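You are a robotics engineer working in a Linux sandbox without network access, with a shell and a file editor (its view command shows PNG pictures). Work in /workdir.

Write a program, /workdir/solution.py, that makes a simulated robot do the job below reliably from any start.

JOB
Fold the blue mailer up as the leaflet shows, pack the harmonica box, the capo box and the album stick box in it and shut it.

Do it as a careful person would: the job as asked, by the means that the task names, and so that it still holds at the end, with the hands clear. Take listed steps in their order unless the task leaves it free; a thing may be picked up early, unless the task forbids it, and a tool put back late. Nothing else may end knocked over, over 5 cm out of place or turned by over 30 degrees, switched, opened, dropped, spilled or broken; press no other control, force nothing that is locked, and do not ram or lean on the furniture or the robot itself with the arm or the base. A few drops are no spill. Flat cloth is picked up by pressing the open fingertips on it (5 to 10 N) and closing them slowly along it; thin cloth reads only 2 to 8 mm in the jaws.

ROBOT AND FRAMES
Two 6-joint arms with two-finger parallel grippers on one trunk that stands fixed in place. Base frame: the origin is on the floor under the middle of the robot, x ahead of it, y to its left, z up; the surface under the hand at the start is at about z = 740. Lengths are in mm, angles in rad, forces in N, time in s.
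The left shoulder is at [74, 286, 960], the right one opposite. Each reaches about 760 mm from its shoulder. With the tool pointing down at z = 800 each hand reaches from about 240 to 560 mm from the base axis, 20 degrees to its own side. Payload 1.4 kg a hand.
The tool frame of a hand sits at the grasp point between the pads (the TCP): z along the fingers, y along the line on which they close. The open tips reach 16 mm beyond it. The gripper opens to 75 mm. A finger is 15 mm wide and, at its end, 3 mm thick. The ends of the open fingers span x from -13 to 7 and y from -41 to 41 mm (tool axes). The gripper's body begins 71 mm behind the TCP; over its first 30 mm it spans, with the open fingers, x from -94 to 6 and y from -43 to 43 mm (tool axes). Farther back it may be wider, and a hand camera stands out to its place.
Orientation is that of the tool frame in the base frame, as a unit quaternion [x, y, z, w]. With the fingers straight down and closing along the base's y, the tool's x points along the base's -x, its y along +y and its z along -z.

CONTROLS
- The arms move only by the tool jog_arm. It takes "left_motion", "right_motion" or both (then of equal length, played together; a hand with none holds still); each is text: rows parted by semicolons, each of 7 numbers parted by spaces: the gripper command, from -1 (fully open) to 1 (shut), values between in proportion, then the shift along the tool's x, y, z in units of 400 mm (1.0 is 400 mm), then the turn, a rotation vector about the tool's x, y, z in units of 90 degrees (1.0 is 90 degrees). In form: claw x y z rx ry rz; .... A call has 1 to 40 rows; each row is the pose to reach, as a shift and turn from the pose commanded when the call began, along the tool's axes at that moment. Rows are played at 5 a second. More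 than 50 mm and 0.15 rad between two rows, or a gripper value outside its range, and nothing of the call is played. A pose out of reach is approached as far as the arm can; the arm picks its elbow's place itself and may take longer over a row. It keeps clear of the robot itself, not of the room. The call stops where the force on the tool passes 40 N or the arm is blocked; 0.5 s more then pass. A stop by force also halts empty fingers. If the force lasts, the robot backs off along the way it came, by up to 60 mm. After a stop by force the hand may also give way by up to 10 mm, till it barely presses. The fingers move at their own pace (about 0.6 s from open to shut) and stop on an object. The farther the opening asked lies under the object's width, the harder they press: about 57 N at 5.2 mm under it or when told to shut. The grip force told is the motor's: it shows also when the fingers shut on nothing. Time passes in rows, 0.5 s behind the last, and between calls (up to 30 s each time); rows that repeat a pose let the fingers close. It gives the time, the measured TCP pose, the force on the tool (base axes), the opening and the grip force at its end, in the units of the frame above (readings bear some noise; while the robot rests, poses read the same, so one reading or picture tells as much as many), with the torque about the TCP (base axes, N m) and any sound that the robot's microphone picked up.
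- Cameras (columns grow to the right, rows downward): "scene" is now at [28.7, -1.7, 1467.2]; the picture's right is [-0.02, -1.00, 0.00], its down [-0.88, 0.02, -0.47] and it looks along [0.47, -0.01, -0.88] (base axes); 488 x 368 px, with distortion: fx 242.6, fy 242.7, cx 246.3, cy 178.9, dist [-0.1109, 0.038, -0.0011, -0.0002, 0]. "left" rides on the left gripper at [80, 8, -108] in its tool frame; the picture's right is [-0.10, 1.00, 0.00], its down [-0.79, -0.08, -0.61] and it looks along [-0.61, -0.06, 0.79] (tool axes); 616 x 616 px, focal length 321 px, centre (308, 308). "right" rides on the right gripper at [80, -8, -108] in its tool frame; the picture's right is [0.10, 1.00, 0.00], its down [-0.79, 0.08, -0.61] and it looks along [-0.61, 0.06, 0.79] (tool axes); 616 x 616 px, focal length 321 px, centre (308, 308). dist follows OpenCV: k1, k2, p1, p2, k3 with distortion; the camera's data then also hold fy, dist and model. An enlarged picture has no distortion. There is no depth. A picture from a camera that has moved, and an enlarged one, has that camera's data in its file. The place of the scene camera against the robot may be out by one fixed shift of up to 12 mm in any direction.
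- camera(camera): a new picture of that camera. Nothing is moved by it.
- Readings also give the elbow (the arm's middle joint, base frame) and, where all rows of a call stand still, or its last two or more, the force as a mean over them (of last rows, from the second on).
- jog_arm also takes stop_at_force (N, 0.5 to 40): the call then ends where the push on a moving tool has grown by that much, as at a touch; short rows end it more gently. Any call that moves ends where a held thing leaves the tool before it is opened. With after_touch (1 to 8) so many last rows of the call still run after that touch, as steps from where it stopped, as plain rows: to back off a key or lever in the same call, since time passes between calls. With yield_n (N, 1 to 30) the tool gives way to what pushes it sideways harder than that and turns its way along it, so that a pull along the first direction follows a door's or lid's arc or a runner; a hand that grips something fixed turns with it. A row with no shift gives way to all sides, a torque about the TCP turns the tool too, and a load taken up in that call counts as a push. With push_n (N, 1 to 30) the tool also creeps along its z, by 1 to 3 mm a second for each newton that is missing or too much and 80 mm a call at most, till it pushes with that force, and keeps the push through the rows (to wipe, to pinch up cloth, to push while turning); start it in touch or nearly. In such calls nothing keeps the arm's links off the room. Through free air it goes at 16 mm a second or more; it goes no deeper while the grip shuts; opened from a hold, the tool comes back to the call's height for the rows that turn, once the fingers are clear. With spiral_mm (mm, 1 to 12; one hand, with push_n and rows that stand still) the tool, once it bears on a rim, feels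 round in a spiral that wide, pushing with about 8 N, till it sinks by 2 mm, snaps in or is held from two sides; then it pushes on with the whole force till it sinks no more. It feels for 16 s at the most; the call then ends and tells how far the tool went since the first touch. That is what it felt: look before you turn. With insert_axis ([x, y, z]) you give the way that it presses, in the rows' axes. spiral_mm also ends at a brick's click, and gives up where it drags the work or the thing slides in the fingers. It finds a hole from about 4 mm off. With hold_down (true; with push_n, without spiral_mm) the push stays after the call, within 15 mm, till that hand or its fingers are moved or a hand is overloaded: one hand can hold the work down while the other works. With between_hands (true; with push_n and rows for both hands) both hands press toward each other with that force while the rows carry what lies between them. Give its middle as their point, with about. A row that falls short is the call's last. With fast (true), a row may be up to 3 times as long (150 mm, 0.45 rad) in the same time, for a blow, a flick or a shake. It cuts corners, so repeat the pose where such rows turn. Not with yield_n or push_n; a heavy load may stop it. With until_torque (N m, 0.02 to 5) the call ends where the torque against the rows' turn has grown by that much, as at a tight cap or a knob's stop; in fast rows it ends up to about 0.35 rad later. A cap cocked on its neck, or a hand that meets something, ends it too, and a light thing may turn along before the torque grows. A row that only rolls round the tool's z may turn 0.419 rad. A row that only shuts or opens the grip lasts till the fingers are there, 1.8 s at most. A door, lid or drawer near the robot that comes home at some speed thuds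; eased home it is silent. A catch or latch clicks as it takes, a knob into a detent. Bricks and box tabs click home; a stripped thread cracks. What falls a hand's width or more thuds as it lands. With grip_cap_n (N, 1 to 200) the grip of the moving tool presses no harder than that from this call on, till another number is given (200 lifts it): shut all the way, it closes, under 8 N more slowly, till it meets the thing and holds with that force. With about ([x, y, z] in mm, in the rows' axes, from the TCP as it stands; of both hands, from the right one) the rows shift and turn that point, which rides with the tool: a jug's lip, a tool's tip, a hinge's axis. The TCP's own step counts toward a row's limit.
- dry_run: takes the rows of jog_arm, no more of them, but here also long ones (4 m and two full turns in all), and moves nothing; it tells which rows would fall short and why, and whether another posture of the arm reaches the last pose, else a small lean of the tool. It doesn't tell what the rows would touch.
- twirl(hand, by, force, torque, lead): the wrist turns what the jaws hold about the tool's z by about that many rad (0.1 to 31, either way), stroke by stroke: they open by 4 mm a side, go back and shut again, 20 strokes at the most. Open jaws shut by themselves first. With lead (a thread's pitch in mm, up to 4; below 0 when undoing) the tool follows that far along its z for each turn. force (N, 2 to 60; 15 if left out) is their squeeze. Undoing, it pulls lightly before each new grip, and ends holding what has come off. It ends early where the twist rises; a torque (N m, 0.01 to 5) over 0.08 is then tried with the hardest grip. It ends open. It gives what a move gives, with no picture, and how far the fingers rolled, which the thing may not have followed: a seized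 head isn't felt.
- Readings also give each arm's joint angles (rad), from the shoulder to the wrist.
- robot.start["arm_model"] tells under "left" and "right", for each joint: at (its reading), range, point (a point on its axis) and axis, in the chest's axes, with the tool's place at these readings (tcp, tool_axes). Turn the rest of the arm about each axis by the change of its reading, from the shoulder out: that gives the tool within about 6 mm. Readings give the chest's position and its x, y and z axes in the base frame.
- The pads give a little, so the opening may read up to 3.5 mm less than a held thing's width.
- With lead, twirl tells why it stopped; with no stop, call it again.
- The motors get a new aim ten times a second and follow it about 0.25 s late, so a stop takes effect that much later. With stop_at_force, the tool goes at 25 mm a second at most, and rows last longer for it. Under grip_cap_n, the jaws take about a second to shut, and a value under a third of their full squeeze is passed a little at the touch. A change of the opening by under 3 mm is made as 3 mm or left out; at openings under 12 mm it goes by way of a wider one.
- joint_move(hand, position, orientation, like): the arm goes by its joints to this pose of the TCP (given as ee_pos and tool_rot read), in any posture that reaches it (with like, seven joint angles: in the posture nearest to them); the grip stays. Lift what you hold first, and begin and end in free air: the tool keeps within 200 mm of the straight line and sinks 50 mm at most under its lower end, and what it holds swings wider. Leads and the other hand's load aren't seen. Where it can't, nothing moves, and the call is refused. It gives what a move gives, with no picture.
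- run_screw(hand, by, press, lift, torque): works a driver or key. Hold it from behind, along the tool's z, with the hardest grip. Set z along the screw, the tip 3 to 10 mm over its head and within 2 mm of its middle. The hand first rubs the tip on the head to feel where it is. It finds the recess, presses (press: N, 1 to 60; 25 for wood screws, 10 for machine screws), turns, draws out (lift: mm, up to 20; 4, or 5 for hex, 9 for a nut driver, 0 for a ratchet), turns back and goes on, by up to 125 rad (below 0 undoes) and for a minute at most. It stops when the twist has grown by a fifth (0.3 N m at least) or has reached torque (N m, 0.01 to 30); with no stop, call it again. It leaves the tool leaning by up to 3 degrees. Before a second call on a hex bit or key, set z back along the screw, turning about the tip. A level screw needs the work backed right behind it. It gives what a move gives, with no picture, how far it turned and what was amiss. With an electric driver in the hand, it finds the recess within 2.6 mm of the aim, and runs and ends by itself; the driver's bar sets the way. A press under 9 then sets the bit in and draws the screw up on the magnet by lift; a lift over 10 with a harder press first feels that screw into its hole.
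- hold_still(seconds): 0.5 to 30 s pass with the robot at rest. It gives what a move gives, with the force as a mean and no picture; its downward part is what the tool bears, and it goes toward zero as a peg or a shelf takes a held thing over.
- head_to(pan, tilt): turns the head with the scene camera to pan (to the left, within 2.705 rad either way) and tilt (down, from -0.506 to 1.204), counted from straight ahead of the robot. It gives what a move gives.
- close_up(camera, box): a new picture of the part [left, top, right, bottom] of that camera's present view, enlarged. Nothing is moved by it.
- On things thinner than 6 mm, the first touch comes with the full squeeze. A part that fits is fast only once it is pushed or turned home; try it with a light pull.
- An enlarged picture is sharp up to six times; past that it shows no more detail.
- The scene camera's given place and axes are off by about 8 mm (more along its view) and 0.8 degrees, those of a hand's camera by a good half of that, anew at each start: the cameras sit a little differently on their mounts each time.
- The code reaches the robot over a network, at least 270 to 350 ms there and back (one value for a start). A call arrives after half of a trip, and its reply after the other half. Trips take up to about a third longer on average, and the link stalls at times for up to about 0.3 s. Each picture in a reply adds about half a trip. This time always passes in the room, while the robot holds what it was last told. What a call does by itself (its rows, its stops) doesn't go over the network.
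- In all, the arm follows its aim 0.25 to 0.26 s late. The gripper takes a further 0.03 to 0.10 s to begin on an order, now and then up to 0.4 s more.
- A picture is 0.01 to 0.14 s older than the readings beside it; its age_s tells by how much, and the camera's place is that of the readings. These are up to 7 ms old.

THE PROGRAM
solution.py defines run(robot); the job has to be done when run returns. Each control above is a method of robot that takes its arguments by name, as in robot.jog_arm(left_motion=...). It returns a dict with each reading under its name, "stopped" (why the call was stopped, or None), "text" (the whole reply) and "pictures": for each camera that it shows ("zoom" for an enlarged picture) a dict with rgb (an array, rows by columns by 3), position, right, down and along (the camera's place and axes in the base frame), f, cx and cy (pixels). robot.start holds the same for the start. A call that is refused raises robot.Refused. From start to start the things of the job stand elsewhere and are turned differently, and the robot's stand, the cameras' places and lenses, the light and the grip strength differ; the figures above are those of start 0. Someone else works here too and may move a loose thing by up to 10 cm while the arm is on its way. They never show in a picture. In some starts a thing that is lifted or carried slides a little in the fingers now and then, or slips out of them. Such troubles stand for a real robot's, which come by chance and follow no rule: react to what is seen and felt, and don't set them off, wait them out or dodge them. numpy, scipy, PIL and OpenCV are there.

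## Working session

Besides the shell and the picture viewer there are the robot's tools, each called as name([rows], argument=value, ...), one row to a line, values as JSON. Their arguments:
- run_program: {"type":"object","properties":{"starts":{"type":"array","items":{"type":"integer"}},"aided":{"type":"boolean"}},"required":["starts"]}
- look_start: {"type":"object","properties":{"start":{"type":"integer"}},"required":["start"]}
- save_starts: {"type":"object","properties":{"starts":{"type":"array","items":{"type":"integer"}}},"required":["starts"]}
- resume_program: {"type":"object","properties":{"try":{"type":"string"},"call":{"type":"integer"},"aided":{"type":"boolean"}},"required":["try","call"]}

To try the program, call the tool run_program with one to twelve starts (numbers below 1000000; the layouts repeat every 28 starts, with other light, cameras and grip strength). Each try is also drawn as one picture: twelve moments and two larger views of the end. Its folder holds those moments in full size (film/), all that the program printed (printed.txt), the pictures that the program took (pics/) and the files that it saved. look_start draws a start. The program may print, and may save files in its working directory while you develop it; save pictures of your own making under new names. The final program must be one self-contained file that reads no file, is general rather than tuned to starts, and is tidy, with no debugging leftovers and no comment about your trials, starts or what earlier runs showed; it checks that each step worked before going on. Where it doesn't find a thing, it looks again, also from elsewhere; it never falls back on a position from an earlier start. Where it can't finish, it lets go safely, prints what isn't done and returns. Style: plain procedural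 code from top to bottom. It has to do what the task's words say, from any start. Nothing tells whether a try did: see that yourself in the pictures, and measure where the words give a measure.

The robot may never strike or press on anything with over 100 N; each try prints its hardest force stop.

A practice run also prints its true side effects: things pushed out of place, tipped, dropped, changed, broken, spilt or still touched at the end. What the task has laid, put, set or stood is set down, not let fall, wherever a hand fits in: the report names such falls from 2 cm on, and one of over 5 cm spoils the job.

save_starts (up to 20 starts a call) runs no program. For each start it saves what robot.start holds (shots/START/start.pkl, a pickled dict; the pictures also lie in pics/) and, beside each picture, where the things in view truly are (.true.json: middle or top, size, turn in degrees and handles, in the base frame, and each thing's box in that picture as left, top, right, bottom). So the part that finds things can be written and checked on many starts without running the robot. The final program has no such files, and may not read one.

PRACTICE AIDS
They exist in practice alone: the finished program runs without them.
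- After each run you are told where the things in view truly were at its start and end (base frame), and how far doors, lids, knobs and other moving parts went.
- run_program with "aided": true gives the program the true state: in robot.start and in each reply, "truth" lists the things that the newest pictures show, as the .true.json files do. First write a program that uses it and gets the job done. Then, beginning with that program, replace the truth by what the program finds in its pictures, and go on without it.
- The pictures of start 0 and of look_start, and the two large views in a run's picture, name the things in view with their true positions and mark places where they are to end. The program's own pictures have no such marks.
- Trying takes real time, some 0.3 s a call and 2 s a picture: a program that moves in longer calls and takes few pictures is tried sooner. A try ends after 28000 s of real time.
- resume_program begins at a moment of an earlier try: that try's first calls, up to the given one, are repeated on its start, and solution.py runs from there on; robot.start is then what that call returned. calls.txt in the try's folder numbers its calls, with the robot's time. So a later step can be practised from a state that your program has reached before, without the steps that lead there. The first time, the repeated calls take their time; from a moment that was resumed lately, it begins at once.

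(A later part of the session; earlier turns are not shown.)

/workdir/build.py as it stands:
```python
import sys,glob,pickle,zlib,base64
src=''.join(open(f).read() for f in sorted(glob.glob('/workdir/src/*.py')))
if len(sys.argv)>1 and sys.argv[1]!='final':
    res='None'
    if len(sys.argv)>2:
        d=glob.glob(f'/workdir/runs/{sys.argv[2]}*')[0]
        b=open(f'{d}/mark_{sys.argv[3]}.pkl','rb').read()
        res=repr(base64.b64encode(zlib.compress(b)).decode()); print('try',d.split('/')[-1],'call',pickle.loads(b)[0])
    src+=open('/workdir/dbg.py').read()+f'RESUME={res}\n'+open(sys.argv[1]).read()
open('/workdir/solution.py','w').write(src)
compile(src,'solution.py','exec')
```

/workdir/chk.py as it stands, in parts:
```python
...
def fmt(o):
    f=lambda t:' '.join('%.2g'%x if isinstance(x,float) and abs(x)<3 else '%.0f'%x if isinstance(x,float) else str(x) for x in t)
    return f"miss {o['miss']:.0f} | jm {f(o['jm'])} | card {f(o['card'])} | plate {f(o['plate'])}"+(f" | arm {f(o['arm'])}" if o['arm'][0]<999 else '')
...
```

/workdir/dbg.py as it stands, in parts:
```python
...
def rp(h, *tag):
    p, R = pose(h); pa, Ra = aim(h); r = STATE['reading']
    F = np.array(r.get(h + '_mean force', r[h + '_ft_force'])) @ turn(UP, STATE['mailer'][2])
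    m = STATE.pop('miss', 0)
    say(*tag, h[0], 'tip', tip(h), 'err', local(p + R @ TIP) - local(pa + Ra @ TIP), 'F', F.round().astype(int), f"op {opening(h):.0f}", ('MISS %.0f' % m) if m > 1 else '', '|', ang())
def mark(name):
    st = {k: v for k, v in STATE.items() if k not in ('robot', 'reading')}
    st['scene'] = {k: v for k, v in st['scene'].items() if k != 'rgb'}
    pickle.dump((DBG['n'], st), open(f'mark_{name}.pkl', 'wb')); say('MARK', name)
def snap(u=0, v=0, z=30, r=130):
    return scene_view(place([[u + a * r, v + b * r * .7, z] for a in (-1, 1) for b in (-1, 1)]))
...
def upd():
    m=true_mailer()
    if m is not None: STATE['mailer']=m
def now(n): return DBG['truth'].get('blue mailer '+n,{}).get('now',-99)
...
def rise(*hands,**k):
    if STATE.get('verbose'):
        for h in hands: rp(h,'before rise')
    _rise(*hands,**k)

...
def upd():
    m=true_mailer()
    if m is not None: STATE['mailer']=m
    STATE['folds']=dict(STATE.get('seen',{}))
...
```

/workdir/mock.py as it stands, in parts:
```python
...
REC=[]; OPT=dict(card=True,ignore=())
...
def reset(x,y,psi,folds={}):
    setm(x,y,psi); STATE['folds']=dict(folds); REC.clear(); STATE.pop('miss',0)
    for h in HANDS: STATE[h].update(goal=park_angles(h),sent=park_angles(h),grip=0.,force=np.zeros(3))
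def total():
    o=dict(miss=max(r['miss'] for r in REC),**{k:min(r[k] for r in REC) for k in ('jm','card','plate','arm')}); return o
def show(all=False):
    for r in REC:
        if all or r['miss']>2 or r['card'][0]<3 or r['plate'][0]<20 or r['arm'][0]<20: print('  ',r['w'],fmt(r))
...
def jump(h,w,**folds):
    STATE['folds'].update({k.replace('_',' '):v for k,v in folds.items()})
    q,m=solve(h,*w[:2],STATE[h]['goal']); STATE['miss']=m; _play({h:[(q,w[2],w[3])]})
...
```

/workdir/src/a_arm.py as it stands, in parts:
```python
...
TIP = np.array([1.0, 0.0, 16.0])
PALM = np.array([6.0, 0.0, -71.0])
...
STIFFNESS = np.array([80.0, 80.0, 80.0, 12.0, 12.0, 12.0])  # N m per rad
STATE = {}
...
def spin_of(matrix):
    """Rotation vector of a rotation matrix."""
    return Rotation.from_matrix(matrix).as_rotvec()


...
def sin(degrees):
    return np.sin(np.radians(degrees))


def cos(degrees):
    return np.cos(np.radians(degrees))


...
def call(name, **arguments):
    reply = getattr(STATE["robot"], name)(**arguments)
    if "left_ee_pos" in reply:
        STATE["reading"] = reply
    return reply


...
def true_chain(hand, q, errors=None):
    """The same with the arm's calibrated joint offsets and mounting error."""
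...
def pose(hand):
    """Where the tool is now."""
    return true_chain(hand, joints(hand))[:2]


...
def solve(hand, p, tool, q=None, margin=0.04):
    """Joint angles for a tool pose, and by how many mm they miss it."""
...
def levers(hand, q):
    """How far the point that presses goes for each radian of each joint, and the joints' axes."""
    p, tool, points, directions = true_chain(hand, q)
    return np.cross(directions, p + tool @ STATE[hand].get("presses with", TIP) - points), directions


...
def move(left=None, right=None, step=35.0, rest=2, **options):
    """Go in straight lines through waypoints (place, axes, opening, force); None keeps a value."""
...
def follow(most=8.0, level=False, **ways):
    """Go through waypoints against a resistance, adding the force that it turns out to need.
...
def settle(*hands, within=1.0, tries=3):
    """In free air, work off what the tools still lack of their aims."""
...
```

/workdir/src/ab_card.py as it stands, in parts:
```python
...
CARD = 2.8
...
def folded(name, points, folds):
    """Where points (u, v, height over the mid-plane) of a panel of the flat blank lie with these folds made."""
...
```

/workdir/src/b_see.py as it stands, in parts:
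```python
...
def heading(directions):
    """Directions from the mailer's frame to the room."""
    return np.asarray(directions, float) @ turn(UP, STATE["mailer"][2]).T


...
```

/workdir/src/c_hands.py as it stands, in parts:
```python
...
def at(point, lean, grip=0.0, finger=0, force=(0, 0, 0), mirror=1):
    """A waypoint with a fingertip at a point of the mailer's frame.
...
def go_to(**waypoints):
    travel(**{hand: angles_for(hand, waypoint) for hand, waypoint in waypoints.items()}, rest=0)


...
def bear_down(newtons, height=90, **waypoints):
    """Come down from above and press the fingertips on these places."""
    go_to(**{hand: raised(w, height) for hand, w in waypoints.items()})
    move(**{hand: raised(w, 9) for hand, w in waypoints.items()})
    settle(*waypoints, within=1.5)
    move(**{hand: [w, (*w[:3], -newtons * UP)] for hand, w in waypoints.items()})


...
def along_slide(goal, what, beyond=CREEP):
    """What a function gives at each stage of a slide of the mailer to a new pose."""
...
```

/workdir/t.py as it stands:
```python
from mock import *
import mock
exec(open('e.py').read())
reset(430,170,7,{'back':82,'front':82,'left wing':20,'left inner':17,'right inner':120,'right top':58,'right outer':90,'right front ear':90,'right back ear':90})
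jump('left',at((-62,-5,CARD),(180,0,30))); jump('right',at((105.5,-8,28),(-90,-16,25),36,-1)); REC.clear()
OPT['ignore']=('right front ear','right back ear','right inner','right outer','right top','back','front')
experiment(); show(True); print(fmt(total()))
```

resume_program(try="040_start0", call=300, aided=true)

```text
start 0: the program ran to its end; ended at 758 s after 14 calls; force stops 0; side effects: band mailer is still touched; band mailer right inner is still touched; band mailer right front ear is still touched; band mailer right roll is still touched; picture: runs/041_start0/film.png
truly, at the start (base frame, mm): blue mailer middle [405.0, 129.0, 741.0], turned -77.0 degrees; harmonica box middle [435.0, -346.0, 756.0], turned 162.0 degrees; blue mailer inside top [409.0, 130.0, 743.0], turned -77.0 degrees; capo box middle [457.0, -277.0, 756.0], turned 162.0 degrees; album stick box middle [479.0, -209.0, 756.0], turned 162.0 degrees; blue mailer front wall middle [312.0, 107.0, 741.0], turned to 0.0 degrees (shut 90.0, open 0.0); blue mailer right front ear middle [342.0, -15.0, 741.0], turned to -0.0 degrees (shut 90.0, open 0.0); order board middle [457.0, -277.0, 744.0], turned 162.0 degrees; blue mailer right inner wall middle [455.0, -84.0, 741.0], turned to 0.0 degrees (shut 90.0, open 0.0); blue mailer right wall top middle [446.0, -46.0, 741.0], turned to 0.0 degrees (shut 90.0, open 0.0); blue mailer left front ear middle [284.0, 231.0, 741.0], turned to -0.0 degrees (shut 90.0, open 0.0); blue mailer right outer wall middle [437.0, -7.0, 741.0], turned to -0.0 degrees (shut 90.0, open 0.0); blue mailer left outer wall middle [373.0, 265.0, 741.0], turned to -0.0 degrees (shut 90.0, open 0.0); blue mailer back wall middle [498.0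, 151.0, 741.0], turned to -0.0 degrees (shut 90.0, open 0.0); blue mailer right back ear middle [525.0, 28.0, 741.0], turned to 0.0 degrees (shut 90.0, open 0.0); blue mailer left wall top middle [364.0, 304.0, 741.0], turned to 0.0 degrees (shut 90.0, open 0.0)
truly, at the end (base frame, mm): blue mailer middle [449.0, 174.0, 742.0], turned -83.0 degrees; blue mailer inside top [453.0, 175.0, 743.0], turned -83.0 degrees; blue mailer right front ear middle [425.0, 70.0, 780.0], turned to 89.6 degrees (shut 90.0, open 0.0); blue mailer right outer wall middle [462.0, 72.0, 778.0], turned to 90.0 degrees (shut 90.0, open 0.0); blue mailer right inner wall middle [461.0, 79.0, 781.0], turned to 113.3 degrees (shut 90.0, open 0.0); blue mailer right back ear middle [499.0, 80.0, 780.0], turned to 89.6 degrees (shut 90.0, open 0.0); blue mailer left front ear middle [370.0, 291.0, 776.0], turned to -0.6 degrees (shut 90.0, open 0.0); blue mailer left outer wall middle [431.0, 313.0, 742.0], turned to 0.1 degrees (shut 90.0, open 0.0); blue mailer front wall middle [386.0, 166.0, 777.0], turned to 82.2 degrees (shut 90.0, open 0.0); blue mailer left back ear middle [497.0, 308.0, 776.0], turned to -0.7 degrees (shut 90.0, open 0.0); blue mailer back wall middle [512.0, 182.0, 778.0], turned to 82.3 degrees (shut 90.0, open 0.0); blue mailer left wall top middle [426.0, 353.0, 742.0], turned to -1.0 degrees (shut 90.0, open 0.0); blue mailer right lid wing middle [542.0, 66.0, 870.0], turned to -1.1 degrees (shut 90.0, open 0.0); blue mailer left inner wall middle [422.0, 390.0, 752.0], turned to 17.2 degrees (shut 90.0, open 0.0); blue mailer left lid wing middle [502.0, 299.0, 872.0], turned to 19.9 degrees (shut 90.0, open 0.0); blue mailer lid middle [526.0, 184.0, 871.0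], turned to -1.4 degrees (shut 90.0, open 0.0)
truly, parts that move: blue mailer front wall turns from 90 (shut) to 0 (open) degrees: 0 at the start, 0 to 82.2 on the way, 82.2 at the end; blue mailer right front ear turns from 90 (shut) to 0 (open) degrees: -0 at the start, -0 to 90 on the way, 89.6 at the end; blue mailer right inner wall turns from 90 (shut) to 0 (open) degrees: 0 at the start, 0 to 122.9 on the way, 113.3 at the end; blue mailer right wall top turns from 90 (shut) to 0 (open) degrees: 0 at the start, 0 to 65.4 on the way, 65 at the end; blue mailer left front ear turns from 90 (shut) to 0 (open) degrees: -0 at the start, -0.7 to -0 on the way, -0.6 at the end; blue mailer right outer wall turns from 90 (shut) to 0 (open) degrees: -0 at the start, -0 to 90.3 on the way, 90 at the end; blue mailer left outer wall turns from 90 (shut) to 0 (open) degrees: -0 at the start, -0 to 0.1 on the way, 0.1 at the end; blue mailer back wall turns from 90 (shut) to 0 (open) degrees: -0 at the start, -0 to 82.3 on the way, 82.3 at the end
```

```bash
cd /workdir && cat $(ls -d runs/* | tail -1)/out.txt
```

```text
[302] 11 r tip [101.9   8.2   9. ] err [ 1.4 -6.8 -3. ] F [ 0 -1 18] op 12  | bw=82 fw=82 liw=17 rbe=90 rfe=90 riw=113 row=90 rwt=65 | off [-2 19  1] tilt 0
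[303] 31.0 lag 26.7 r tip [102.    8.    8.5] err [ 1.5 -7.  -3.5] F [ 0 -1 19] op 11  | bw=82 fw=82 liw=17 rbe=90 rfe=90 riw=113 row=90 rwt=65 | off [-2 19  1] tilt 0
[304] wait r tip [102.7   8.8   9.1] err [ 2.2 -6.2 -2.9] F [ 0 -1 19] op 11  | bw=82 fw=82 liw=17 rbe=90 rfe=90 riw=113 row=90 rwt=65 | off [-2 19  1] tilt 0
[305] wait r tip [102.8   8.6   8.6] err [ 2.3 -6.4 -3.4] F [ 0 -1 19] op 11  | bw=82 fw=82 liw=17 rbe=90 rfe=90 riw=113 row=90 rwt=65 | off [-2 19  1] tilt 0
[306] 33.5 lag 29.1 r tip [103.    7.9   7.9] err [ 2.5 -7.1 -4.1] F [ 0 -1 21] op 11  | bw=82 fw=82 liw=17 rbe=90 rfe=90 riw=113 row=90 rwt=65 | off [-2 19  1] tilt 0
[307] wait r tip [103.    7.9   7.9] err [ 2.5 -7.1 -4.1] F [ 0 -1 21] op 11  | bw=82 fw=82 liw=17 rbe=90 rfe=90 riw=113 row=90 rwt=65 | off [-2 19  1] tilt 0
[308] wait r tip [102.6   8.1   8. ] err [ 2.1 -6.9 -4. ] F [ 0 -1 21] op 11  | bw=82 fw=82 liw=17 rbe=90 rfe=90 riw=113 row=90 rwt=65 | off [-2 19  1] tilt 0
[309] 36.0 lag 31.5 r tip [103.1   7.5   7.6] err [ 2.6 -7.5 -4.4] F [ 0 -1 22] op 11  | bw=82 fw=82 liw=17 rbe=90 rfe=90 riw=113 row=90 rwt=65 | off [-2 19  1] tilt 0
[310] wait r tip [103.1   7.5   7.6] err [ 2.6 -7.5 -4.4] F [ 0 -1 22] op 11  | bw=82 fw=82 liw=17 rbe=90 rfe=90 riw=113 row=90 rwt=65 | off [-2 19  1] tilt 0
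[311] wait r tip [103.1   7.5   7.6] err [ 2.6 -7.5 -4.4] F [ 0 -1 22] op 11  | bw=82 fw=82 liw=17 rbe=90 rfe=90 riw=113 row=90 rwt=65 | off [-2 19  1] tilt 0
[312] 39.0 lag 34.1 r tip [103.9   6.6   6.7] err [ 3.4 -8.4 -5.2] F [ 0 -2 24] op 11  | bw=82 fw=82 liw=17 rbe=90 rfe=90 riw=113 row=90 rwt=65 | off [-2 19  1] tilt 0
[313] wait r tip [103.9   6.6   6.7] err [ 3.4 -8.4 -5.2] F [ 1 -2 24] op 11  | bw=82 fw=82 liw=17 rbe=90 rfe=90 riw=113 row=90 rwt=65 | off [-2 19  1] tilt 0
[314] wait r tip [103.6   6.4   6.7] err [ 3.1 -8.6 -5.3] F [ 1 -2 24] op 11  | bw=82 fw=82 liw=17 rbe=90 rfe=90 riw=113 row=90 rwt=65 | off [-2 19  1] tilt 0
```

```bash
cd /workdir && cat > e.py <<'E'
def experiment():
    m=1; h='right'; k='r'; upd()
    S=lambda u,z,T,p,g,F=(0,0,0),v=-8: at((u,v,z),(-90,-T,p),g,-1,F,m)
    for g,T in ((27,11),(19,6),(15,2)):
        move(**{h:S(106,28,T,25,g)},rest=3,step=3)
    move(**{h:(None,None,0.0)},rest=6,grip_cap_n=15)
    rise('left',height=120); upd()
    goal=np.array([400,100,-86.]); way=along_slide(goal,lambda:S(106,28,2,25,15),1.0)
    move(**{h:[(*w[:2],0.0) for w in way]},step=15); settle(h); upd(); rp(h,'carried')
    bear_down(18,110,left=at((-40,-5,CARD),(180,0,30))); upd()
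    move(**{h:S(107,28,2,25,24)},rest=4,grip_cap_n=200)
    for _ in range(2):
        if move(**{h:[S(109,32,2,5,26,v=-30),S(109,26,2,-13,26,v=-45)]},step=8): break
    upd(); settle(h); rp(h,'pitched'); mark('tri')
    move(**{h:S(106,24,0,-13,14,v=-45)},rest=4); rp(h,'closed')
    STATE[h]['presses with']=np.array([-78.,0,-71])
    for z,F in ((16,3),(11,10),(10,20),(10,28),(10,34)):
        for _ in range(2):
            if move(**{h:S(106,z,0,-13,13,(0,0,-F),v=-45)},step=5,rest=10): break
        rp(h,F,'lag',np.linalg.norm(spin_of(pose(h)[1].T@true_chain(h,STATE[h]['sent'])[1]))*100)
    for _ in range(2): call('hold_still',seconds=8); rp(h,'wait')
    mark('pressed')
    move(**{h:(None,None,0.0)},rest=8,grip_cap_n=12); rp(h,'shut')
    move(**{h:(None,None,0.0)},rest=8,grip_cap_n=200); rp(h,'shut')
E
python3 t.py; python3 build.py e.py 038 half
```

```text
   experiment:5 miss 0 | jm 1.1 4 | card 19 body right inner | plate 107 cam | arm 72 body body
   experiment:5 miss 0 | jm 1 4 | card 18 body right top | plate 107 cam | arm 70 body body
   experiment:5 miss 0 | jm 0.94 4 | card 17 body right top | plate 106 cam | arm 66 body body
   experiment:6 miss 0 | jm 0.94 4 | card 17 body right top | plate 106 cam | arm 66 body body
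   experiment:7 miss 0 | jm 0.67 4 | card 12 body left front ear | plate 162 j5 | arm 52 body j5
   experiment:9 miss 0 | jm 0.94 4 | card 17 body right top | plate 70 cam | arm 52 body j5
   experiment:10 miss 0 | jm 0.74 4 | card 37 body lid | plate 207 body | arm 95 body j5
   experiment:10 miss 0 | jm 0.76 6 | card 13 body front | plate 167 j5 | arm 100 body j5
   experiment:10 miss 0 | jm 0.76 6 | card 12 body front | plate 142 j5* | arm 109 body body
   experiment:11 miss 0 | jm 0.93 4 | card 17 body right top | plate 82 cam | arm 40 body body
   experiment:13 miss 19 | jm 0.22 4 | card -6 j5 flap | plate 110 cam | arm 41 body body
   experiment:15 miss 21 | jm 0.21 4 | card -5 j5 lid | plate 133 cam | arm 57 body body
   experiment:19 miss 20 | jm 0.2 4 | card -6 j5 lid | plate 128 cam* | arm 59 body body
   experiment:19 miss 20 | jm 0.17 4 | card -8 j5 lid | plate 118 elb* | arm 58 body body
   experiment:19 miss 20 | jm 0.19 4 | card -8 j5 lid | plate 105 elb* | arm 58 body body
   experiment:19 miss 20 | jm 0.19 4 | card -8 j5 lid | plate 101 elb* | arm 58 body body
   experiment:19 miss 20 | jm 0.19 4 | card -8 j5 lid | plate 100 elb* | arm 58 body body
   experiment:23 miss 0 | jm 0.21 4 | card -8 j5 lid | plate 101 elb* | arm 58 body body
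   experiment:24 miss 0 | jm 0.21 4 | card -8 j5 lid | plate 101 elb* | arm 58 body body
miss 21 | jm 0.17 4 | card -8 j5 lid | plate 70 cam | arm 40 body body
try 038_start0 call 284
```

```bash
cd /workdir && cat > t2.py <<'E'
from mock import *
for (x,y,psi,m) in ((430,170,7,1),(400,100,0,1),(400,100,0,-1)):
  reset(x,y,psi); h='right' if m>0 else 'left'
  for p in (36,42,50):
    z=76.5-87*cos(p)+5*sin(p)
    w=at((106.5,15,z),(-90,0,p),14,-1,mirror=m); q,miss=solve(h,*w[:2]); STATE[h]['presses with']=PALM
    lever,d=levers(h,q); out=[]
    for a in (0,10,15,20,25):
        give=lever@heading([0,sin(a),-cos(a)])/1000/STIFFNESS
        out.append(0.30/np.linalg.norm(give@d)*cos(a))
    print(x,y,m,p,round(z),round(miss),np.round(out))
E
python3 t2.py
```

```text
430 170 1 36 9 0 [23. 28. 32. 37. 43.]
430 170 1 42 15 0 [21. 25. 28. 32. 37.]
430 170 1 50 24 0 [19. 22. 25. 28. 31.]
400 100 1 36 9 0 [26. 33. 38. 44. 51.]
400 100 1 42 15 0 [24. 29. 33. 38. 44.]
400 100 1 50 24 0 [22. 26. 29. 32. 37.]
400 100 -1 36 9 0 [ 28.  41.  54.  79. 143.]
400 100 -1 42 15 0 [25. 35. 43. 58. 88.]
400 100 -1 50 24 0 [22. 29. 34. 42. 57.]
```

```bash
cd /workdir && cat > e.py <<'E'
def experiment():
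    m=1; h='right'; k='r'; upd(); STATE['cap']=0.3
    S=lambda u,z,T,p,g,F=(0,0,0),v=15: at((u,v,z),(-90,-T,p),g,-1,F,m)
    move(**{h:S(108,30,18,42,44)},step=6); settle(h); upd(); rp(h,'pitched')
    for g,T,z in ((34,15,28),(27,11,26),(19,6,24),(14,1,22)):
        for _ in range(2):
            if move(**{h:S(106,z,T,42,g)},rest=3,step=3): break
    rp(h,'closed'); upd()
    STATE[h]['presses with']=PALM
    for z,F in ((17,6),(16,15),(15.5,24),(15,30),(15,34)):
        for _ in range(3):
            if move(**{h:S(106,z,0,42,13,(0,F*0.33,-F))},step=5,rest=10): break
        rp(h,F,'lag',np.linalg.norm(spin_of(pose(h)[1].T@true_chain(h,STATE[h]['sent'])[1]))*100)
    for _ in range(3): call('hold_still',seconds=6); rp(h,'wait')
    mark('pressed')
    move(**{h:(None,None,0.0)},rest=8,grip_cap_n=12); rp(h,'shut')
    move(**{h:(None,None,0.0)},rest=8,grip_cap_n=200); rp(h,'shut')
E
python3 build.py e.py 038 half
```

```text
try 038_start0 call 284
```

resume_program(try="038_start0", call=284, aided=true)

```text
start 0: the program ran to its end; ended at 689 s after 32 calls; force stops 0; side effects: band mailer is still touched; band mailer right side is still touched; band mailer right inner is still touched; band mailer left dust is still touched; band mailer right roll is still touched; picture: runs/042_start0/film.png
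truly, at the start (base frame, mm): blue mailer middle [405.0, 129.0, 741.0], turned -77.0 degrees; harmonica box middle [435.0, -346.0, 756.0], turned 162.0 degrees; blue mailer inside top [409.0, 130.0, 743.0], turned -77.0 degrees; capo box middle [457.0, -277.0, 756.0], turned 162.0 degrees; album stick box middle [479.0, -209.0, 756.0], turned 162.0 degrees; blue mailer front wall middle [312.0, 107.0, 741.0], turned to 0.0 degrees (shut 90.0, open 0.0); blue mailer right front ear middle [342.0, -15.0, 741.0], turned to -0.0 degrees (shut 90.0, open 0.0); order board middle [457.0, -277.0, 744.0], turned 162.0 degrees; blue mailer right inner wall middle [455.0, -84.0, 741.0], turned to 0.0 degrees (shut 90.0, open 0.0); blue mailer right wall top middle [446.0, -46.0, 741.0], turned to 0.0 degrees (shut 90.0, open 0.0); blue mailer left front ear middle [284.0, 231.0, 741.0], turned to -0.0 degrees (shut 90.0, open 0.0); blue mailer right outer wall middle [437.0, -7.0, 741.0], turned to -0.0 degrees (shut 90.0, open 0.0); blue mailer left outer wall middle [373.0, 265.0, 741.0], turned to -0.0 degrees (shut 90.0, open 0.0); blue mailer back wall middle [498.0, 151.0, 741.0], turned to -0.0 degrees (shut 90.0, open 0.0); blue mailer right back ear middle [525.0, 28.0, 741.0], turned to 0.0 degrees (shut 90.0, open 0.0); blue mailer left wall top middle [364.0, 304.0, 741.0], turned to 0.0 degrees (shut 90.0, open 0.0)
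truly, at the end (base frame, mm): blue mailer middle [444.0, 179.0, 742.0], turned -83.0 degrees; blue mailer inside top [448.0, 180.0, 743.0], turned -83.0 degrees; album stick box middle [479.0, -209.0, 756.0], turned 162.0 degrees; blue mailer right outer wall middle [457.0, 77.0, 778.0], turned to 90.0 degrees (shut 90.0, open 0.0); blue mailer right inner wall middle [456.0, 83.0, 781.0], turned to 111.3 degrees (shut 90.0, open 0.0); blue mailer right back ear middle [493.0, 85.0, 780.0], turned to 89.6 degrees (shut 90.0, open 0.0); blue mailer right wall top middle [456.0, 80.0, 816.0], turned to 68.8 degrees (shut 90.0, open 0.0); blue mailer right front ear middle [420.0, 75.0, 780.0], turned to 89.6 degrees (shut 90.0, open 0.0); blue mailer front wall middle [381.0, 171.0, 778.0], turned to 82.7 degrees (shut 90.0, open 0.0); blue mailer left front ear middle [364.0, 296.0, 777.0], turned to -0.7 degrees (shut 90.0, open 0.0); blue mailer left outer wall middle [426.0, 318.0, 742.0], turned to 0.1 degrees (shut 90.0, open 0.0); blue mailer back wall middle [507.0, 187.0, 778.0], turned to 82.6 degrees (shut 90.0, open 0.0); blue mailer left back ear middle [491.0, 313.0, 777.0], turned to -0.7 degrees (shut 90.0, open 0.0); blue mailer right lid wing middle [537.0, 71.0, 870.0], turned to -1.2 degrees (shut 90.0, open 0.0); blue mailer left wall top middle [421.0, 358.0, 742.0], turned to -1.0 degrees (shut 90.0, open 0.0); blue mailer left lid wing middle [497.0, 305.0, 872.0], turned to 19.4 degrees (shut 90.0, open 0.0)
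truly, parts that move: blue mailer front wall turns from 90 (shut) to 0 (open) degrees: 0 at the start, 0 to 82.7 on the way, 82.7 at the end; blue mailer right front ear turns from 90 (shut) to 0 (open) degrees: -0 at the start, -0 to 90.2 on the way, 89.6 at the end; blue mailer right inner wall turns from 90 (shut) to 0 (open) degrees: 0 at the start, 0 to 121.9 on the way, 111.3 at the end; blue mailer right wall top turns from 90 (shut) to 0 (open) degrees: 0 at the start, 0 to 69.7 on the way, 68.8 at the end; blue mailer left front ear turns from 90 (shut) to 0 (open) degrees: -0 at the start, -0.7 to -0 on the way, -0.7 at the end; blue mailer right outer wall turns from 90 (shut) to 0 (open) degrees: -0 at the start, -0 to 90.3 on the way, 90 at the end; blue mailer left outer wall turns from 90 (shut) to 0 (open) degrees: -0 at the start, -0 to 0.1 on the way, 0.1 at the end; blue mailer back wall turns from 90 (shut) to 0 (open) degrees: -0 at the start, -0 to 82.6 on the way, 82.6 at the end
```

```bash
cd /workdir && cat $(ls -d runs/* | tail -1)/out.txt
```

```text
[289] pitched r tip [86.6 15.9 39.1] err [0.5 0.9 2. ] F [ 3 -4  2] op 44  | bw=77 fw=81 rbe=89 rfe=89 riw=100 row=88 rwt=36
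[291]   >> stopped in row 3 (right hand): the held thing left the tool; the commanded pose is now the measured one
[291]   >> STOP stopped in row 3 (right hand): the held thing left the tool; the commanded pose is now the measured one
[295] closed r tip [92.4 22.9 34.1] err [-5.6  7.9 12. ] F [ 2 -2  3] op 15  | bw=79 fw=81 llw=20 rbe=90 rfe=90 riw=122 row=90 rwt=48 | off [-3  5  1] tilt 0
[296]   >> stopped in row 10 (right hand): the held thing left the tool; the commanded pose is now the measured one
[296]   >> STOP stopped in row 10 (right hand): the held thing left the tool; the commanded pose is now the measured one
[298] 6 lag 14.9 r tip [96.5 24.2 23.6] err [-2.   9.3  6.6] F [1 0 9] op 12  | bw=81 fw=81 llw=20 rbe=90 rfe=90 riw=121 row=90 rwt=55 | off [-4  8  0] tilt 0
[299] 15 lag 22.2 r tip [98.6 25.2 22.6] err [ 0.1 10.2  6.6] F [ 1 -4 18] op 12  | bw=82 fw=82 llw=20 rbe=90 rfe=90 riw=119 row=90 rwt=57 | off [-4  8  0] tilt 0
[300] 24 lag 30.4 r tip [99.9 25.2 20.9] err [ 1.4 10.2  5.4] F [ 0 -8 27] op 12  | bw=82 fw=82 llw=20 rbe=90 rfe=90 riw=114 row=90 rwt=63 | off [-4  8  0] tilt 0
[301]   >> stopped in row 4 (right hand): the arm was blocked (hand on something outside); the commanded pose is now the measured one
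[301]   >> STOP stopped in row 4 (right hand): the arm was blocked (hand on something outside); the commanded pose is now the measured one
[303]   >> stopped in row 11 (right hand): the arm was blocked (hand on something outside); the commanded pose is now the measured one
[303]   >> STOP stopped in row 11 (right hand): the arm was blocked (hand on something outside); the commanded pose is now the measured one
[305]   >> stopped in row 13 (right hand): the arm was blocked (hand on something outside); the commanded pose is now the measured one
[305]   >> STOP stopped in row 13 (right hand): the arm was blocked (hand on something outside); the commanded pose is now the measured one
[306] 30 lag 0.5 r tip [96.5 27.2 24.5] err [-1.5 -0.   1.3] F [-1 -1  4] op 12  | bw=82 fw=82 llw=20 rbe=90 rfe=90 riw=110 row=90 rwt=67 | off [-4  8  1] tilt 0
[307]   >> stopped in row 12 (right hand): the arm was blocked (hand on something outside); the commanded pose is now the measured one
[307]   >> STOP stopped in row 12 (right hand): the arm was blocked (hand on something outside); the commanded pose is now the measured one
[309]   >> stopped in row 11 (right hand): the arm was blocked (hand on something outside); the commanded pose is now the measured one
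[309]   >> STOP stopped in row 11 (right hand): the arm was blocked (hand on something outside); the commanded pose is now the measured one
[311] 34 lag 34.4 r tip [102.5  24.7  18.2] err [4.  9.7 3.2] F [-1 -6 27] op 12  | bw=83 fw=83 llw=19 rbe=90 rfe=90 riw=108 row=90 rwt=70 | off [-4  9  1] tilt 0
[312] wait r tip [102.2  25.2  18.4] err [ 3.7 10.2  3.3] F [-1 -6 27] op 12  | bw=83 fw=83 llw=19 rbe=90 rfe=90 riw=108 row=90 rwt=70 | off [-4  9  1] tilt 0
[313] wait r tip [102.2  25.2  18.4] err [ 3.7 10.2  3.3] F [-1 -6 27] op 12  | bw=83 fw=83 llw=19 rbe=90 rfe=90 riw=108 row=90 rwt=70 | off [-4  9  1] tilt 0
[314] wait r tip [101.8  25.4  18.5] err [ 3.3 10.4  3.5] F [-1 -6 27] op 12  | bw=83 fw=83 llw=19 rbe=90 rfe=90 riw=108 row=90 rwt=70 | off [-4  9  1] tilt 0
[314] MARK pressed
[315] shut r tip [101.4  25.8  18.5] err [ 2.9 10.8  3.5] F [ 1 -7 27] op 11  | bw=83 fw=83 llw=19 rbe=90 rfe=90 riw=108 row=90 rwt=69 | off [-4  9  1] tilt 0
[316] shut r tip [103.2  26.2  19. ] err [ 4.7 11.2  4. ] F [ 0 -5 27] op 8  | bw=83 fw=83 llw=19 rbe=90 rfe=90 riw=111 row=90 rwt=69 | off [-4 10  0] tilt 0
```

```bash
cd /workdir
cat > e.py <<'E'
def experiment():
    m=1; h='right'; k='r'; upd(); STATE['cap']=0.27
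    S=lambda u,z,T,p,g,F=(0,0,0),v=15: at((u,v,z),(-90,-T,p),g,-1,F,m)
    move(**{h:S(108,30,18,42,42)},step=6); settle(h); upd(); rp(h,'pitched')
    rise('left',height=110)
    L=lambda v,z,F=0: at((-45,v,z),(180,0,30),force=(0,F,0))
    move(left=[L(-95,110),L(-90,58),L(-70,58),L(-62,58,1.5)],step=20); rp('left','front')
    call('hold_still',seconds=3)
    move(left=[L(-90,58),L(-95,110)],step=20); rp('left','off'); upd()
    B=lambda u,v,z,F=0: at((u,v,z),(-90,58,0),force=(0,-F,0))
    move(left=[at((-130,-30,120),(-130,20,20)),B(-200,20,80),B(-200,95,60),B(-160,92,55),B(-88,88,55)]); upd(); rp('left','behind')
    for v in (76,70,65,61,58,55,52):
        move(left=B(-88,v,55,0.5),rest=3); rp('left',v)
        if now('back wall')>88: break
    upd(); mark('held')
    for g,T,z in ((34,15,28),(27,11,26),(19,6,24),(14,1,22)):
        for _ in range(2):
            if move(**{h:S(106,z,T,42,g)},rest=3,step=3): break
        rp(h,g)
    STATE[h]['presses with']=PALM
    for z,F in ((17,6),(16,15),(15.5,24)):
        for _ in range(2):
            if move(**{h:S(106,z,0,42,13,(0,F*0.3,-F))},step=5,rest=10): break
        rp(h,F)
    for _ in range(2): call('hold_still',seconds=6); rp(h,'wait')
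    move(**{h:(None,None,0.0)},rest=8,grip_cap_n=12); rp(h,'shut')
    move(**{h:(None,None,0.0)},rest=8,grip_cap_n=200); rp(h,'shut')
    mark('pressed')
E
python3 build.py e.py 038 half
```

```text
try 038_start0 call 284
```

resume_program(try="038_start0", call=284, aided=true)

```text
start 0: the program ran to its end; ended at 687 s after 32 calls; force stops 0; side effects: band mailer back is still touched; band mailer right side is still touched; band mailer right inner is still touched; band mailer right roll is still touched; picture: runs/043_start0/film.png
truly, at the start (base frame, mm): blue mailer middle [405.0, 129.0, 741.0], turned -77.0 degrees; harmonica box middle [435.0, -346.0, 756.0], turned 162.0 degrees; blue mailer inside top [409.0, 130.0, 743.0], turned -77.0 degrees; capo box middle [457.0, -277.0, 756.0], turned 162.0 degrees; album stick box middle [479.0, -209.0, 756.0], turned 162.0 degrees; blue mailer front wall middle [312.0, 107.0, 741.0], turned to 0.0 degrees (shut 90.0, open 0.0); blue mailer right front ear middle [342.0, -15.0, 741.0], turned to -0.0 degrees (shut 90.0, open 0.0); order board middle [457.0, -277.0, 744.0], turned 162.0 degrees; blue mailer right inner wall middle [455.0, -84.0, 741.0], turned to 0.0 degrees (shut 90.0, open 0.0); blue mailer right wall top middle [446.0, -46.0, 741.0], turned to 0.0 degrees (shut 90.0, open 0.0); blue mailer left front ear middle [284.0, 231.0, 741.0], turned to -0.0 degrees (shut 90.0, open 0.0); blue mailer right outer wall middle [437.0, -7.0, 741.0], turned to -0.0 degrees (shut 90.0, open 0.0); blue mailer left outer wall middle [373.0, 265.0, 741.0], turned to -0.0 degrees (shut 90.0, open 0.0); blue mailer back wall middle [498.0, 151.0, 741.0], turned to -0.0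 degrees (shut 90.0, open 0.0); blue mailer right back ear middle [525.0, 28.0, 741.0], turned to 0.0 degrees (shut 90.0, open 0.0); blue mailer left wall top middle [364.0, 304.0, 741.0], turned to 0.0 degrees (shut 90.0, open 0.0)
truly, at the end (base frame, mm): blue mailer middle [426.0, 178.0, 742.0], turned -77.0 degrees; blue mailer inside top [430.0, 179.0, 744.0], turned -77.0 degrees; blue mailer right outer wall middle [450.0, 77.0, 778.0], turned to 90.0 degrees (shut 90.0, open 0.0); blue mailer right inner wall middle [449.0, 83.0, 781.0], turned to 111.3 degrees (shut 90.0, open 0.0); blue mailer right back ear middle [486.0, 89.0, 780.0], turned to 89.6 degrees (shut 90.0, open 0.0); blue mailer right wall top middle [450.0, 80.0, 816.0], turned to 68.7 degrees (shut 90.0, open 0.0); blue mailer right front ear middle [415.0, 72.0, 779.0], turned to 89.6 degrees (shut 90.0, open 0.0); blue mailer left back ear middle [459.0, 315.0, 778.0], turned to 0.5 degrees (shut 90.0, open 0.0); blue mailer left lid wing middle [465.0, 307.0, 873.0], turned to 20.0 degrees (shut 90.0, open 0.0); blue mailer back wall middle [488.0, 193.0, 779.0], turned to 82.6 degrees (shut 90.0, open 0.0); blue mailer left outer wall middle [394.0, 314.0, 743.0], turned to -0.1 degrees (shut 90.0, open 0.0); blue mailer lid middle [501.0, 195.0, 871.0], turned to -0.9 degrees (shut 90.0, open 0.0); blue mailer right lid wing middle [529.0, 79.0, 870.0], turned to -1.2 degrees (shut 90.0, open 0.0); blue mailer front wall middle [366.0, 163.0, 778.0], turned to 84.7 degrees (shut 90.0, open 0.0); blue mailer left wall top middle [385.0, 353.0, 743.0], turned to -1.1 degrees (shut 90.0, open 0.0); blue mailer left front ear middle [336.0, 286.0, 778.0], turned to -0.7 degrees (shut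 90.0, open 0.0)
truly, parts that move: blue mailer front wall turns from 90 (shut) to 0 (open) degrees: 0 at the start, 0 to 89.3 on the way, 84.7 at the end; blue mailer right front ear turns from 90 (shut) to 0 (open) degrees: -0 at the start, -0 to 90 on the way, 89.6 at the end; blue mailer right inner wall turns from 90 (shut) to 0 (open) degrees: 0 at the start, 0 to 123.1 on the way, 111.3 at the end; blue mailer right wall top turns from 90 (shut) to 0 (open) degrees: 0 at the start, 0 to 69.7 on the way, 68.7 at the end; blue mailer left front ear turns from 90 (shut) to 0 (open) degrees: -0 at the start, -0.7 to -0 on the way, -0.7 at the end; blue mailer right outer wall turns from 90 (shut) to 0 (open) degrees: -0 at the start, -0 to 90.3 on the way, 90 at the end; blue mailer left outer wall turns from 90 (shut) to 0 (open) degrees: -0 at the start, -0.1 to 0.1 on the way, -0.1 at the end; blue mailer back wall turns from 90 (shut) to 0 (open) degrees: -0 at the start, -0 to 82.6 on the way, 82.6 at the end
```

```bash
cd /workdir && cat $(ls -d runs/* | tail -1)/out.txt
```

```text
[289] pitched r tip [88.  16.  38.8] err [1. 1. 2.] F [ 2 -3  1] op 42  | bw=77 fw=81 rbe=89 rfe=89 riw=101 row=88 rwt=37
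[291] front l tip [-45.5 -58.   59.6] err [-0.5  4.   1.6] F [ 0 -2  1] op 0  | bw=77 fw=89 rbe=89 rfe=89 riw=101 row=88 rwt=37 | off [-2  5 -2] tilt 0
[293] off l tip [-45.4 -93.7 111.8] err [-0.4  1.3  1.8] F [ 0  0 -1] op 0  | bw=77 fw=86 llw=20 rbe=89 rfe=89 riw=101 row=88 rwt=37 | off [-2  6 -3] tilt 0
[294] behind l tip [-86.1  85.7  49.7] err [ 0.9 -2.2 -5.3] F [-1  3 -1] op 0 MISS 19 | bw=77 fw=86 llw=20 rbe=89 rfe=89 riw=101 row=88 rwt=37
[295] 76 l tip [-88.1  72.9  50.1] err [-0.1 -3.  -4.9] F [-1  4 -1] op 0  | bw=77 fw=85 llw=20 rbe=89 rfe=89 riw=101 row=88 rwt=37 | off [ 1 -5  3] tilt 0
[296] 70 l tip [-88.1  65.5  49.1] err [-0.1 -4.5 -5.9] F [-1  3 -1] op 0  | bw=78 fw=85 llw=20 rbe=89 rfe=89 riw=101 row=88 rwt=37 | off [ 1 -7  5] tilt 0
[297] 65 l tip [-87.2  60.9  50.8] err [ 0.8 -4.1 -4.2] F [-1  3 -1] op 0  | bw=78 fw=85 llw=20 rbe=89 rfe=89 riw=101 row=88 rwt=37 | off [ 2 -9  6] tilt 0
[298] 61 l tip [-87.4  57.6  50.3] err [ 0.6 -3.4 -4.7] F [-1  3 -1] op 0  | bw=78 fw=85 llw=20 rbe=89 rfe=89 riw=101 row=88 rwt=37 | off [  1 -11   7] tilt 0
[299] 58 l tip [-88.1  54.7  50.4] err [-0.1 -3.3 -4.6] F [-1  3 -1] op 0  | bw=78 fw=85 llw=20 rbe=89 rfe=89 riw=101 row=88 rwt=37 | off [  1 -12   8] tilt 0
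[300] 55 l tip [-88.2  51.2  50.6] err [-0.2 -3.8 -4.4] F [-1  3 -1] op 0  | bw=78 fw=85 llw=20 rbe=89 rfe=89 riw=101 row=88 rwt=37 | off [  2 -14   9] tilt 0
[301] 52 l tip [-87.9  49.1  49.9] err [ 0.1 -2.9 -5.1] F [-1  3 -1] op 0  | bw=78 fw=85 llw=20 rbe=89 rfe=89 riw=101 row=88 rwt=37 | off [  2 -15   9] tilt 0
[301] MARK held
[302] 34 r tip [86.2 17.7 36.4] err [-2.5  2.7  3.7] F [ 1 -2  2] op 32  | bw=78 fw=85 llw=20 rbe=89 rfe=90 riw=110 row=89 rwt=39 | off [-6  0  1] tilt 0
[303] 27 r tip [85.1 20.  36.9] err [-6.6  5.   8.2] F [ 1 -2  1] op 26  | bw=78 fw=85 llw=20 rbe=89 rfe=90 riw=114 row=90 rwt=42 | off [-7  2  1] tilt 0
[304] 19 r tip [86.5 20.7 34.8] err [-9.1  5.7  9.7] F [ 2 -3  2] op 21  | bw=79 fw=85 llw=20 rbe=89 rfe=90 riw=115 row=90 rwt=48 | off [-8  4  2] tilt 0
[305]   >> stopped in row 3 (right hand): the held thing left the tool; the commanded pose is now the measured one
[305]   >> STOP stopped in row 3 (right hand): the held thing left the tool; the commanded pose is now the measured one
[307] 14 r tip [91.6 23.1 34.1] err [-6.5  8.1 11.9] F [-1  0  3] op 13  | bw=80 fw=85 llw=20 rbe=90 rfe=90 riw=122 row=90 rwt=51 | off [-8  5  2] tilt 0
[308] 6 r tip [94.9 24.1 24.1] err [-3.6  9.1  7.1] F [ 1 -3  7] op 13  | bw=81 fw=85 llw=20 rbe=90 rfe=90 riw=122 row=90 rwt=53 | off [-5  4  2] tilt 0
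[309]   >> stopped in row 1 (right hand): the held thing left the tool; the commanded pose is now the measured one
[309]   >> STOP stopped in row 1 (right hand): the held thing left the tool; the commanded pose is now the measured one
[311] 15 r tip [97.  23.8 21.9] err [-1.5  8.8  5.9] F [ 0 -3 18] op 13  | bw=82 fw=85 llw=20 rbe=90 rfe=90 riw=118 row=90 rwt=58 | off [-5  4  2] tilt 0
[312] 24 r tip [98.8 23.5 19.2] err [0.3 8.5 3.7] F [ 0 -7 27] op 13  | bw=82 fw=85 llw=20 rbe=90 rfe=90 riw=109 row=90 rwt=67 | off [-5  5  2] tilt 0
[313] wait r tip [98.1 24.4 20.1] err [-0.4  9.4  4.6] F [ 0 -6 27] op 13  | bw=82 fw=85 llw=20 rbe=90 rfe=90 riw=107 row=90 rwt=70 | off [-5  5  2] tilt 0
[314] wait r tip [97.9 24.8 20.4] err [-0.6  9.8  4.9] F [ 1 -6 27] op 13  | bw=82 fw=85 llw=20 rbe=90 rfe=90 riw=107 row=90 rwt=70 | off [-5  5  2] tilt 0
[315] shut r tip [98.2 24.9 20.5] err [-0.3  9.9  5. ] F [ 1 -6 27] op 12  | bw=82 fw=85 llw=20 rbe=90 rfe=90 riw=107 row=90 rwt=69 | off [-5  5  2] tilt 0
[316] shut r tip [98.9 24.9 20.5] err [0.4 9.9 5. ] F [ 1 -5 27] op 8  | bw=83 fw=85 llw=20 rbe=90 rfe=90 riw=111 row=90 rwt=69 | off [-6  6  1] tilt 0
[316] MARK pressed
```

```bash
cd /workdir && cat > e.py <<'E'
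def nudge(m=1):
    h='right' if m>0 else 'left'
    B=lambda u,v,z,F=0: at((u,v,z),(-90,-58,0),force=(0,-F,0),mirror=m)
    move(**{h:[B(200,20,80),B(200,100,62),B(160,98,57),B(85,96,57)]}); rp(h,'behind')
    STATE['verbose']=('bw','fw')
    follow(4,**{h:[B(85,v,57,F) for v,F in ((80,0.5),(70,1),(63,1.5),(62,1.5))]}); STATE['verbose']=0
    call('hold_still',seconds=4)
    move(**{h:B(85,78,57)},step=3); rp(h,'eased')
    move(**{h:[B(85,92,57),B(200,98,62),B(200,20,80)]}); rp(h,'off'); upd()
    L=lambda v,z,F=0: at((55,v,z),(-20,-10,35),force=(0,F,0),mirror=m)
    move(**{h:[at((170,-60,110),(-60,-25,25),mirror=m),L(-100,100),L(-95,58)]}); rp(h,'front')
    STATE['verbose']=('bw','fw')
    follow(4,**{h:[L(v,58,F) for v,F in ((-72,0.5),(-64,1.5),(-63,1.5))]}); STATE['verbose']=0
    call('hold_still',seconds=4)
    move(**{h:L(-78,58)},step=3); move(**{h:[L(-95,58),L(-100,100),at((200,-60,110),(-60,-35,20),mirror=m)]}); rp(h,'off'); upd()
def side(m=1):
    h='right' if m>0 else 'left'; k=h[0]
    V=(k+'ow',k+'wt',k+'iw',k+'fe',k+'be','fw','bw')
    S=lambda u,z,T,p,g,F=(0,0,0),v=-8: at((u,v,z),(-90,-T,p),g,-1,F,m)
    go_to(**{h:S(275,70,52,8,40)}); move(**{h:S(262,8,52,8,40)}); settle(h); move(**{h:[S(262,5,52,8,40),S(235,5,52,8,40)]},step=10)
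    A=lambda a,F=0,r=131: S(103.3+r*cos(a),1.4+r*sin(a),52,np.interp(a,[10,70],[8,27]),40,F*np.array([-sin(a),0,cos(a)]))
    move(**{h:[A(a,min(a/30,1.2)) for a in (14,28,42,56,70,84,96,108)]},step=12); rp(h,'up')
    call('hold_still',seconds=5)
    move(**{h:[A(90),A(70),A(58),S(215,115,52,27,40),S(215,62,55,27,55,v=12)]}); rp(h,'outside')
    mark(k+'up')
    move(**{h:[S(u,62,55,30,55,(-F,0,0),12) for u,F in ((170,0),(150,1),(130,1.5),(116,2),(108,2))]},step=12)
    STATE['verbose']=V
    follow(4,**{h:[S(107,z,T,p,g,(-1.5,0,-1),12) for z,T,p,g in ((60,42,33,58),(56,30,36,58),(48,24,40,58),(38,24,42,58),(30,24,42,56))]})
    STATE['verbose']=0
    mark(k+'half')
    for g,T,z in ((44,20,29),(34,15,28),(27,11,26),(19,6,24),(14,1,22)):
        for _ in range(2):
            if move(**{h:S(106,z,T,42,g,v=12)},rest=3,step=3): break
        rp(h,g)
    STATE[h]['presses with']=PALM
    for z,F in ((17,6),(16,15),(15.5,24)):
        for _ in range(2):
            if move(**{h:S(106,z,0,42,13,(0,F*0.3,-F),12)},step=5,rest=10): break
        rp(h,F)
    for _ in range(2): call('hold_still',seconds=6); rp(h,'wait')
    move(**{h:(None,None,0.0)},rest=8,grip_cap_n=12); rp(h,'shut')
    move(**{h:(None,None,0.0)},rest=8,grip_cap_n=200); rp(h,'shut')
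    mark('pressed')
    STATE[h]['presses with']=TIP
    move(**{h:S(106,22,0,42,16,v=12)},rest=4); rp(h,'open'); move(**{h:S(122,30,0,42,45,v=12)});  rp(h,'open'); rise(h,height=70); move(**{h:S(220,110,0,25,60)}); rp(h,'away')
def experiment():
    upd(); STATE['cap']=0.27
    nudge(); mark('nudged')
    side()
    snap(30,0,50,190)
    mark('side')
E
cat > t.py <<'E'
from mock import *
import mock
exec(open('e.py').read())
reset(430,170,7,{'back':80,'front':82,'left wing':20,'left inner':17,'right inner':22,'right front ear':85,'right back ear':85})
jump('left',at((-62,-5,CARD),(180,0,30))); jump('right',at((190,0,70),(-90,-50,20))); REC.clear()
OPT['ignore']=('right inner','right outer','right top','back','front')
nudge(); show(); print(fmt(total()))
E
python3 t.py; python3 build.py e.py 036 ears
```

```text
   nudge:4 miss 20 | jm 0.22 3 | card -1.3 tip right back ear | plate 150 elb | arm 124 body tip
   follow:273 miss 7 | jm 0.19 3 | card -1.4 fing right wing | plate 147 elb | arm 120 body tip
   follow:273 miss 0 | jm 0.099 3 | card -1.3 fing right wing | plate 140 elb | arm 118 body tip
   follow:273 miss 0 | jm 0.33 3 | card -1.3 tip right back ear | plate 157 elb | arm 117 body tip
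   follow:273 miss 0 | jm 0.35 3 | card -1.3 body right wing | plate 158 elb | arm 117 body tip
   nudge:8 miss 5 | jm 0.049 3 | card -1.4 fing right wing | plate 137 elb | arm 117 body tip
   nudge:9 miss 17 | jm 0.22 3 | card -1.3 fing right wing | plate 150 elb | arm 123 body tip
miss 20 | jm 0.049 3 | card -1.4 fing right wing | plate 126 cam | arm 59 body fing
try 036_start0 call 242
```

```bash
cd /workdir && python3 - <<'E'
s=open('e.py').read()
a=s.index("    B=lambda u,v,z,F=0"); b=s.index("    L=lambda v,z,F=0")
s=s[:a]+'''    B=lambda u,a,F=0: at(folded('right wing',(u,196,-12),{'back':a}),(-90,-55,18),force=(0,-F,0),mirror=m)
    move(**{h:[B(195,85),B(190,66),B(138,66)]}); rp(h,'behind')
    STATE['verbose']=('bw','fw','l','rlw')
    follow(3,**{h:[B(138,a,F) for a,F in ((78,0.2),(86,0.4),(93,0.6),(95,0.6))]}); STATE['verbose']=0
    call('hold_still',seconds=4)
    move(**{h:B(138,80)},step=4); rp(h,'eased')
    move(**{h:[B(138,72),B(195,72),B(195,100)]}); rp(h,'off'); upd()
'''+s[b:]
open('e.py','w').write(s)
E
python3 t.py; python3 build.py e.py 036 ears
```

```text
   follow:273 miss 0 | jm 0.75 3 | card -1.3 fing right wing | plate 213 elb | arm 159 body tip
   follow:273 miss 0 | jm 0.79 5 | card -1.3 tip right wing | plate 232 elb | arm 154 body tip
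   follow:273 miss 0 | jm 0.8 5 | card -1.4 tip right wing | plate 218 cam | arm 152 body tip
   nudge:8 miss 0 | jm 0.79 5 | card -1.4 tip right wing | plate 217 cam | arm 152 body tip
miss 0 | jm 0.66 3 | card -1.4 tip right wing | plate 126 cam | arm 59 body fing
try 036_start0 call 242
```

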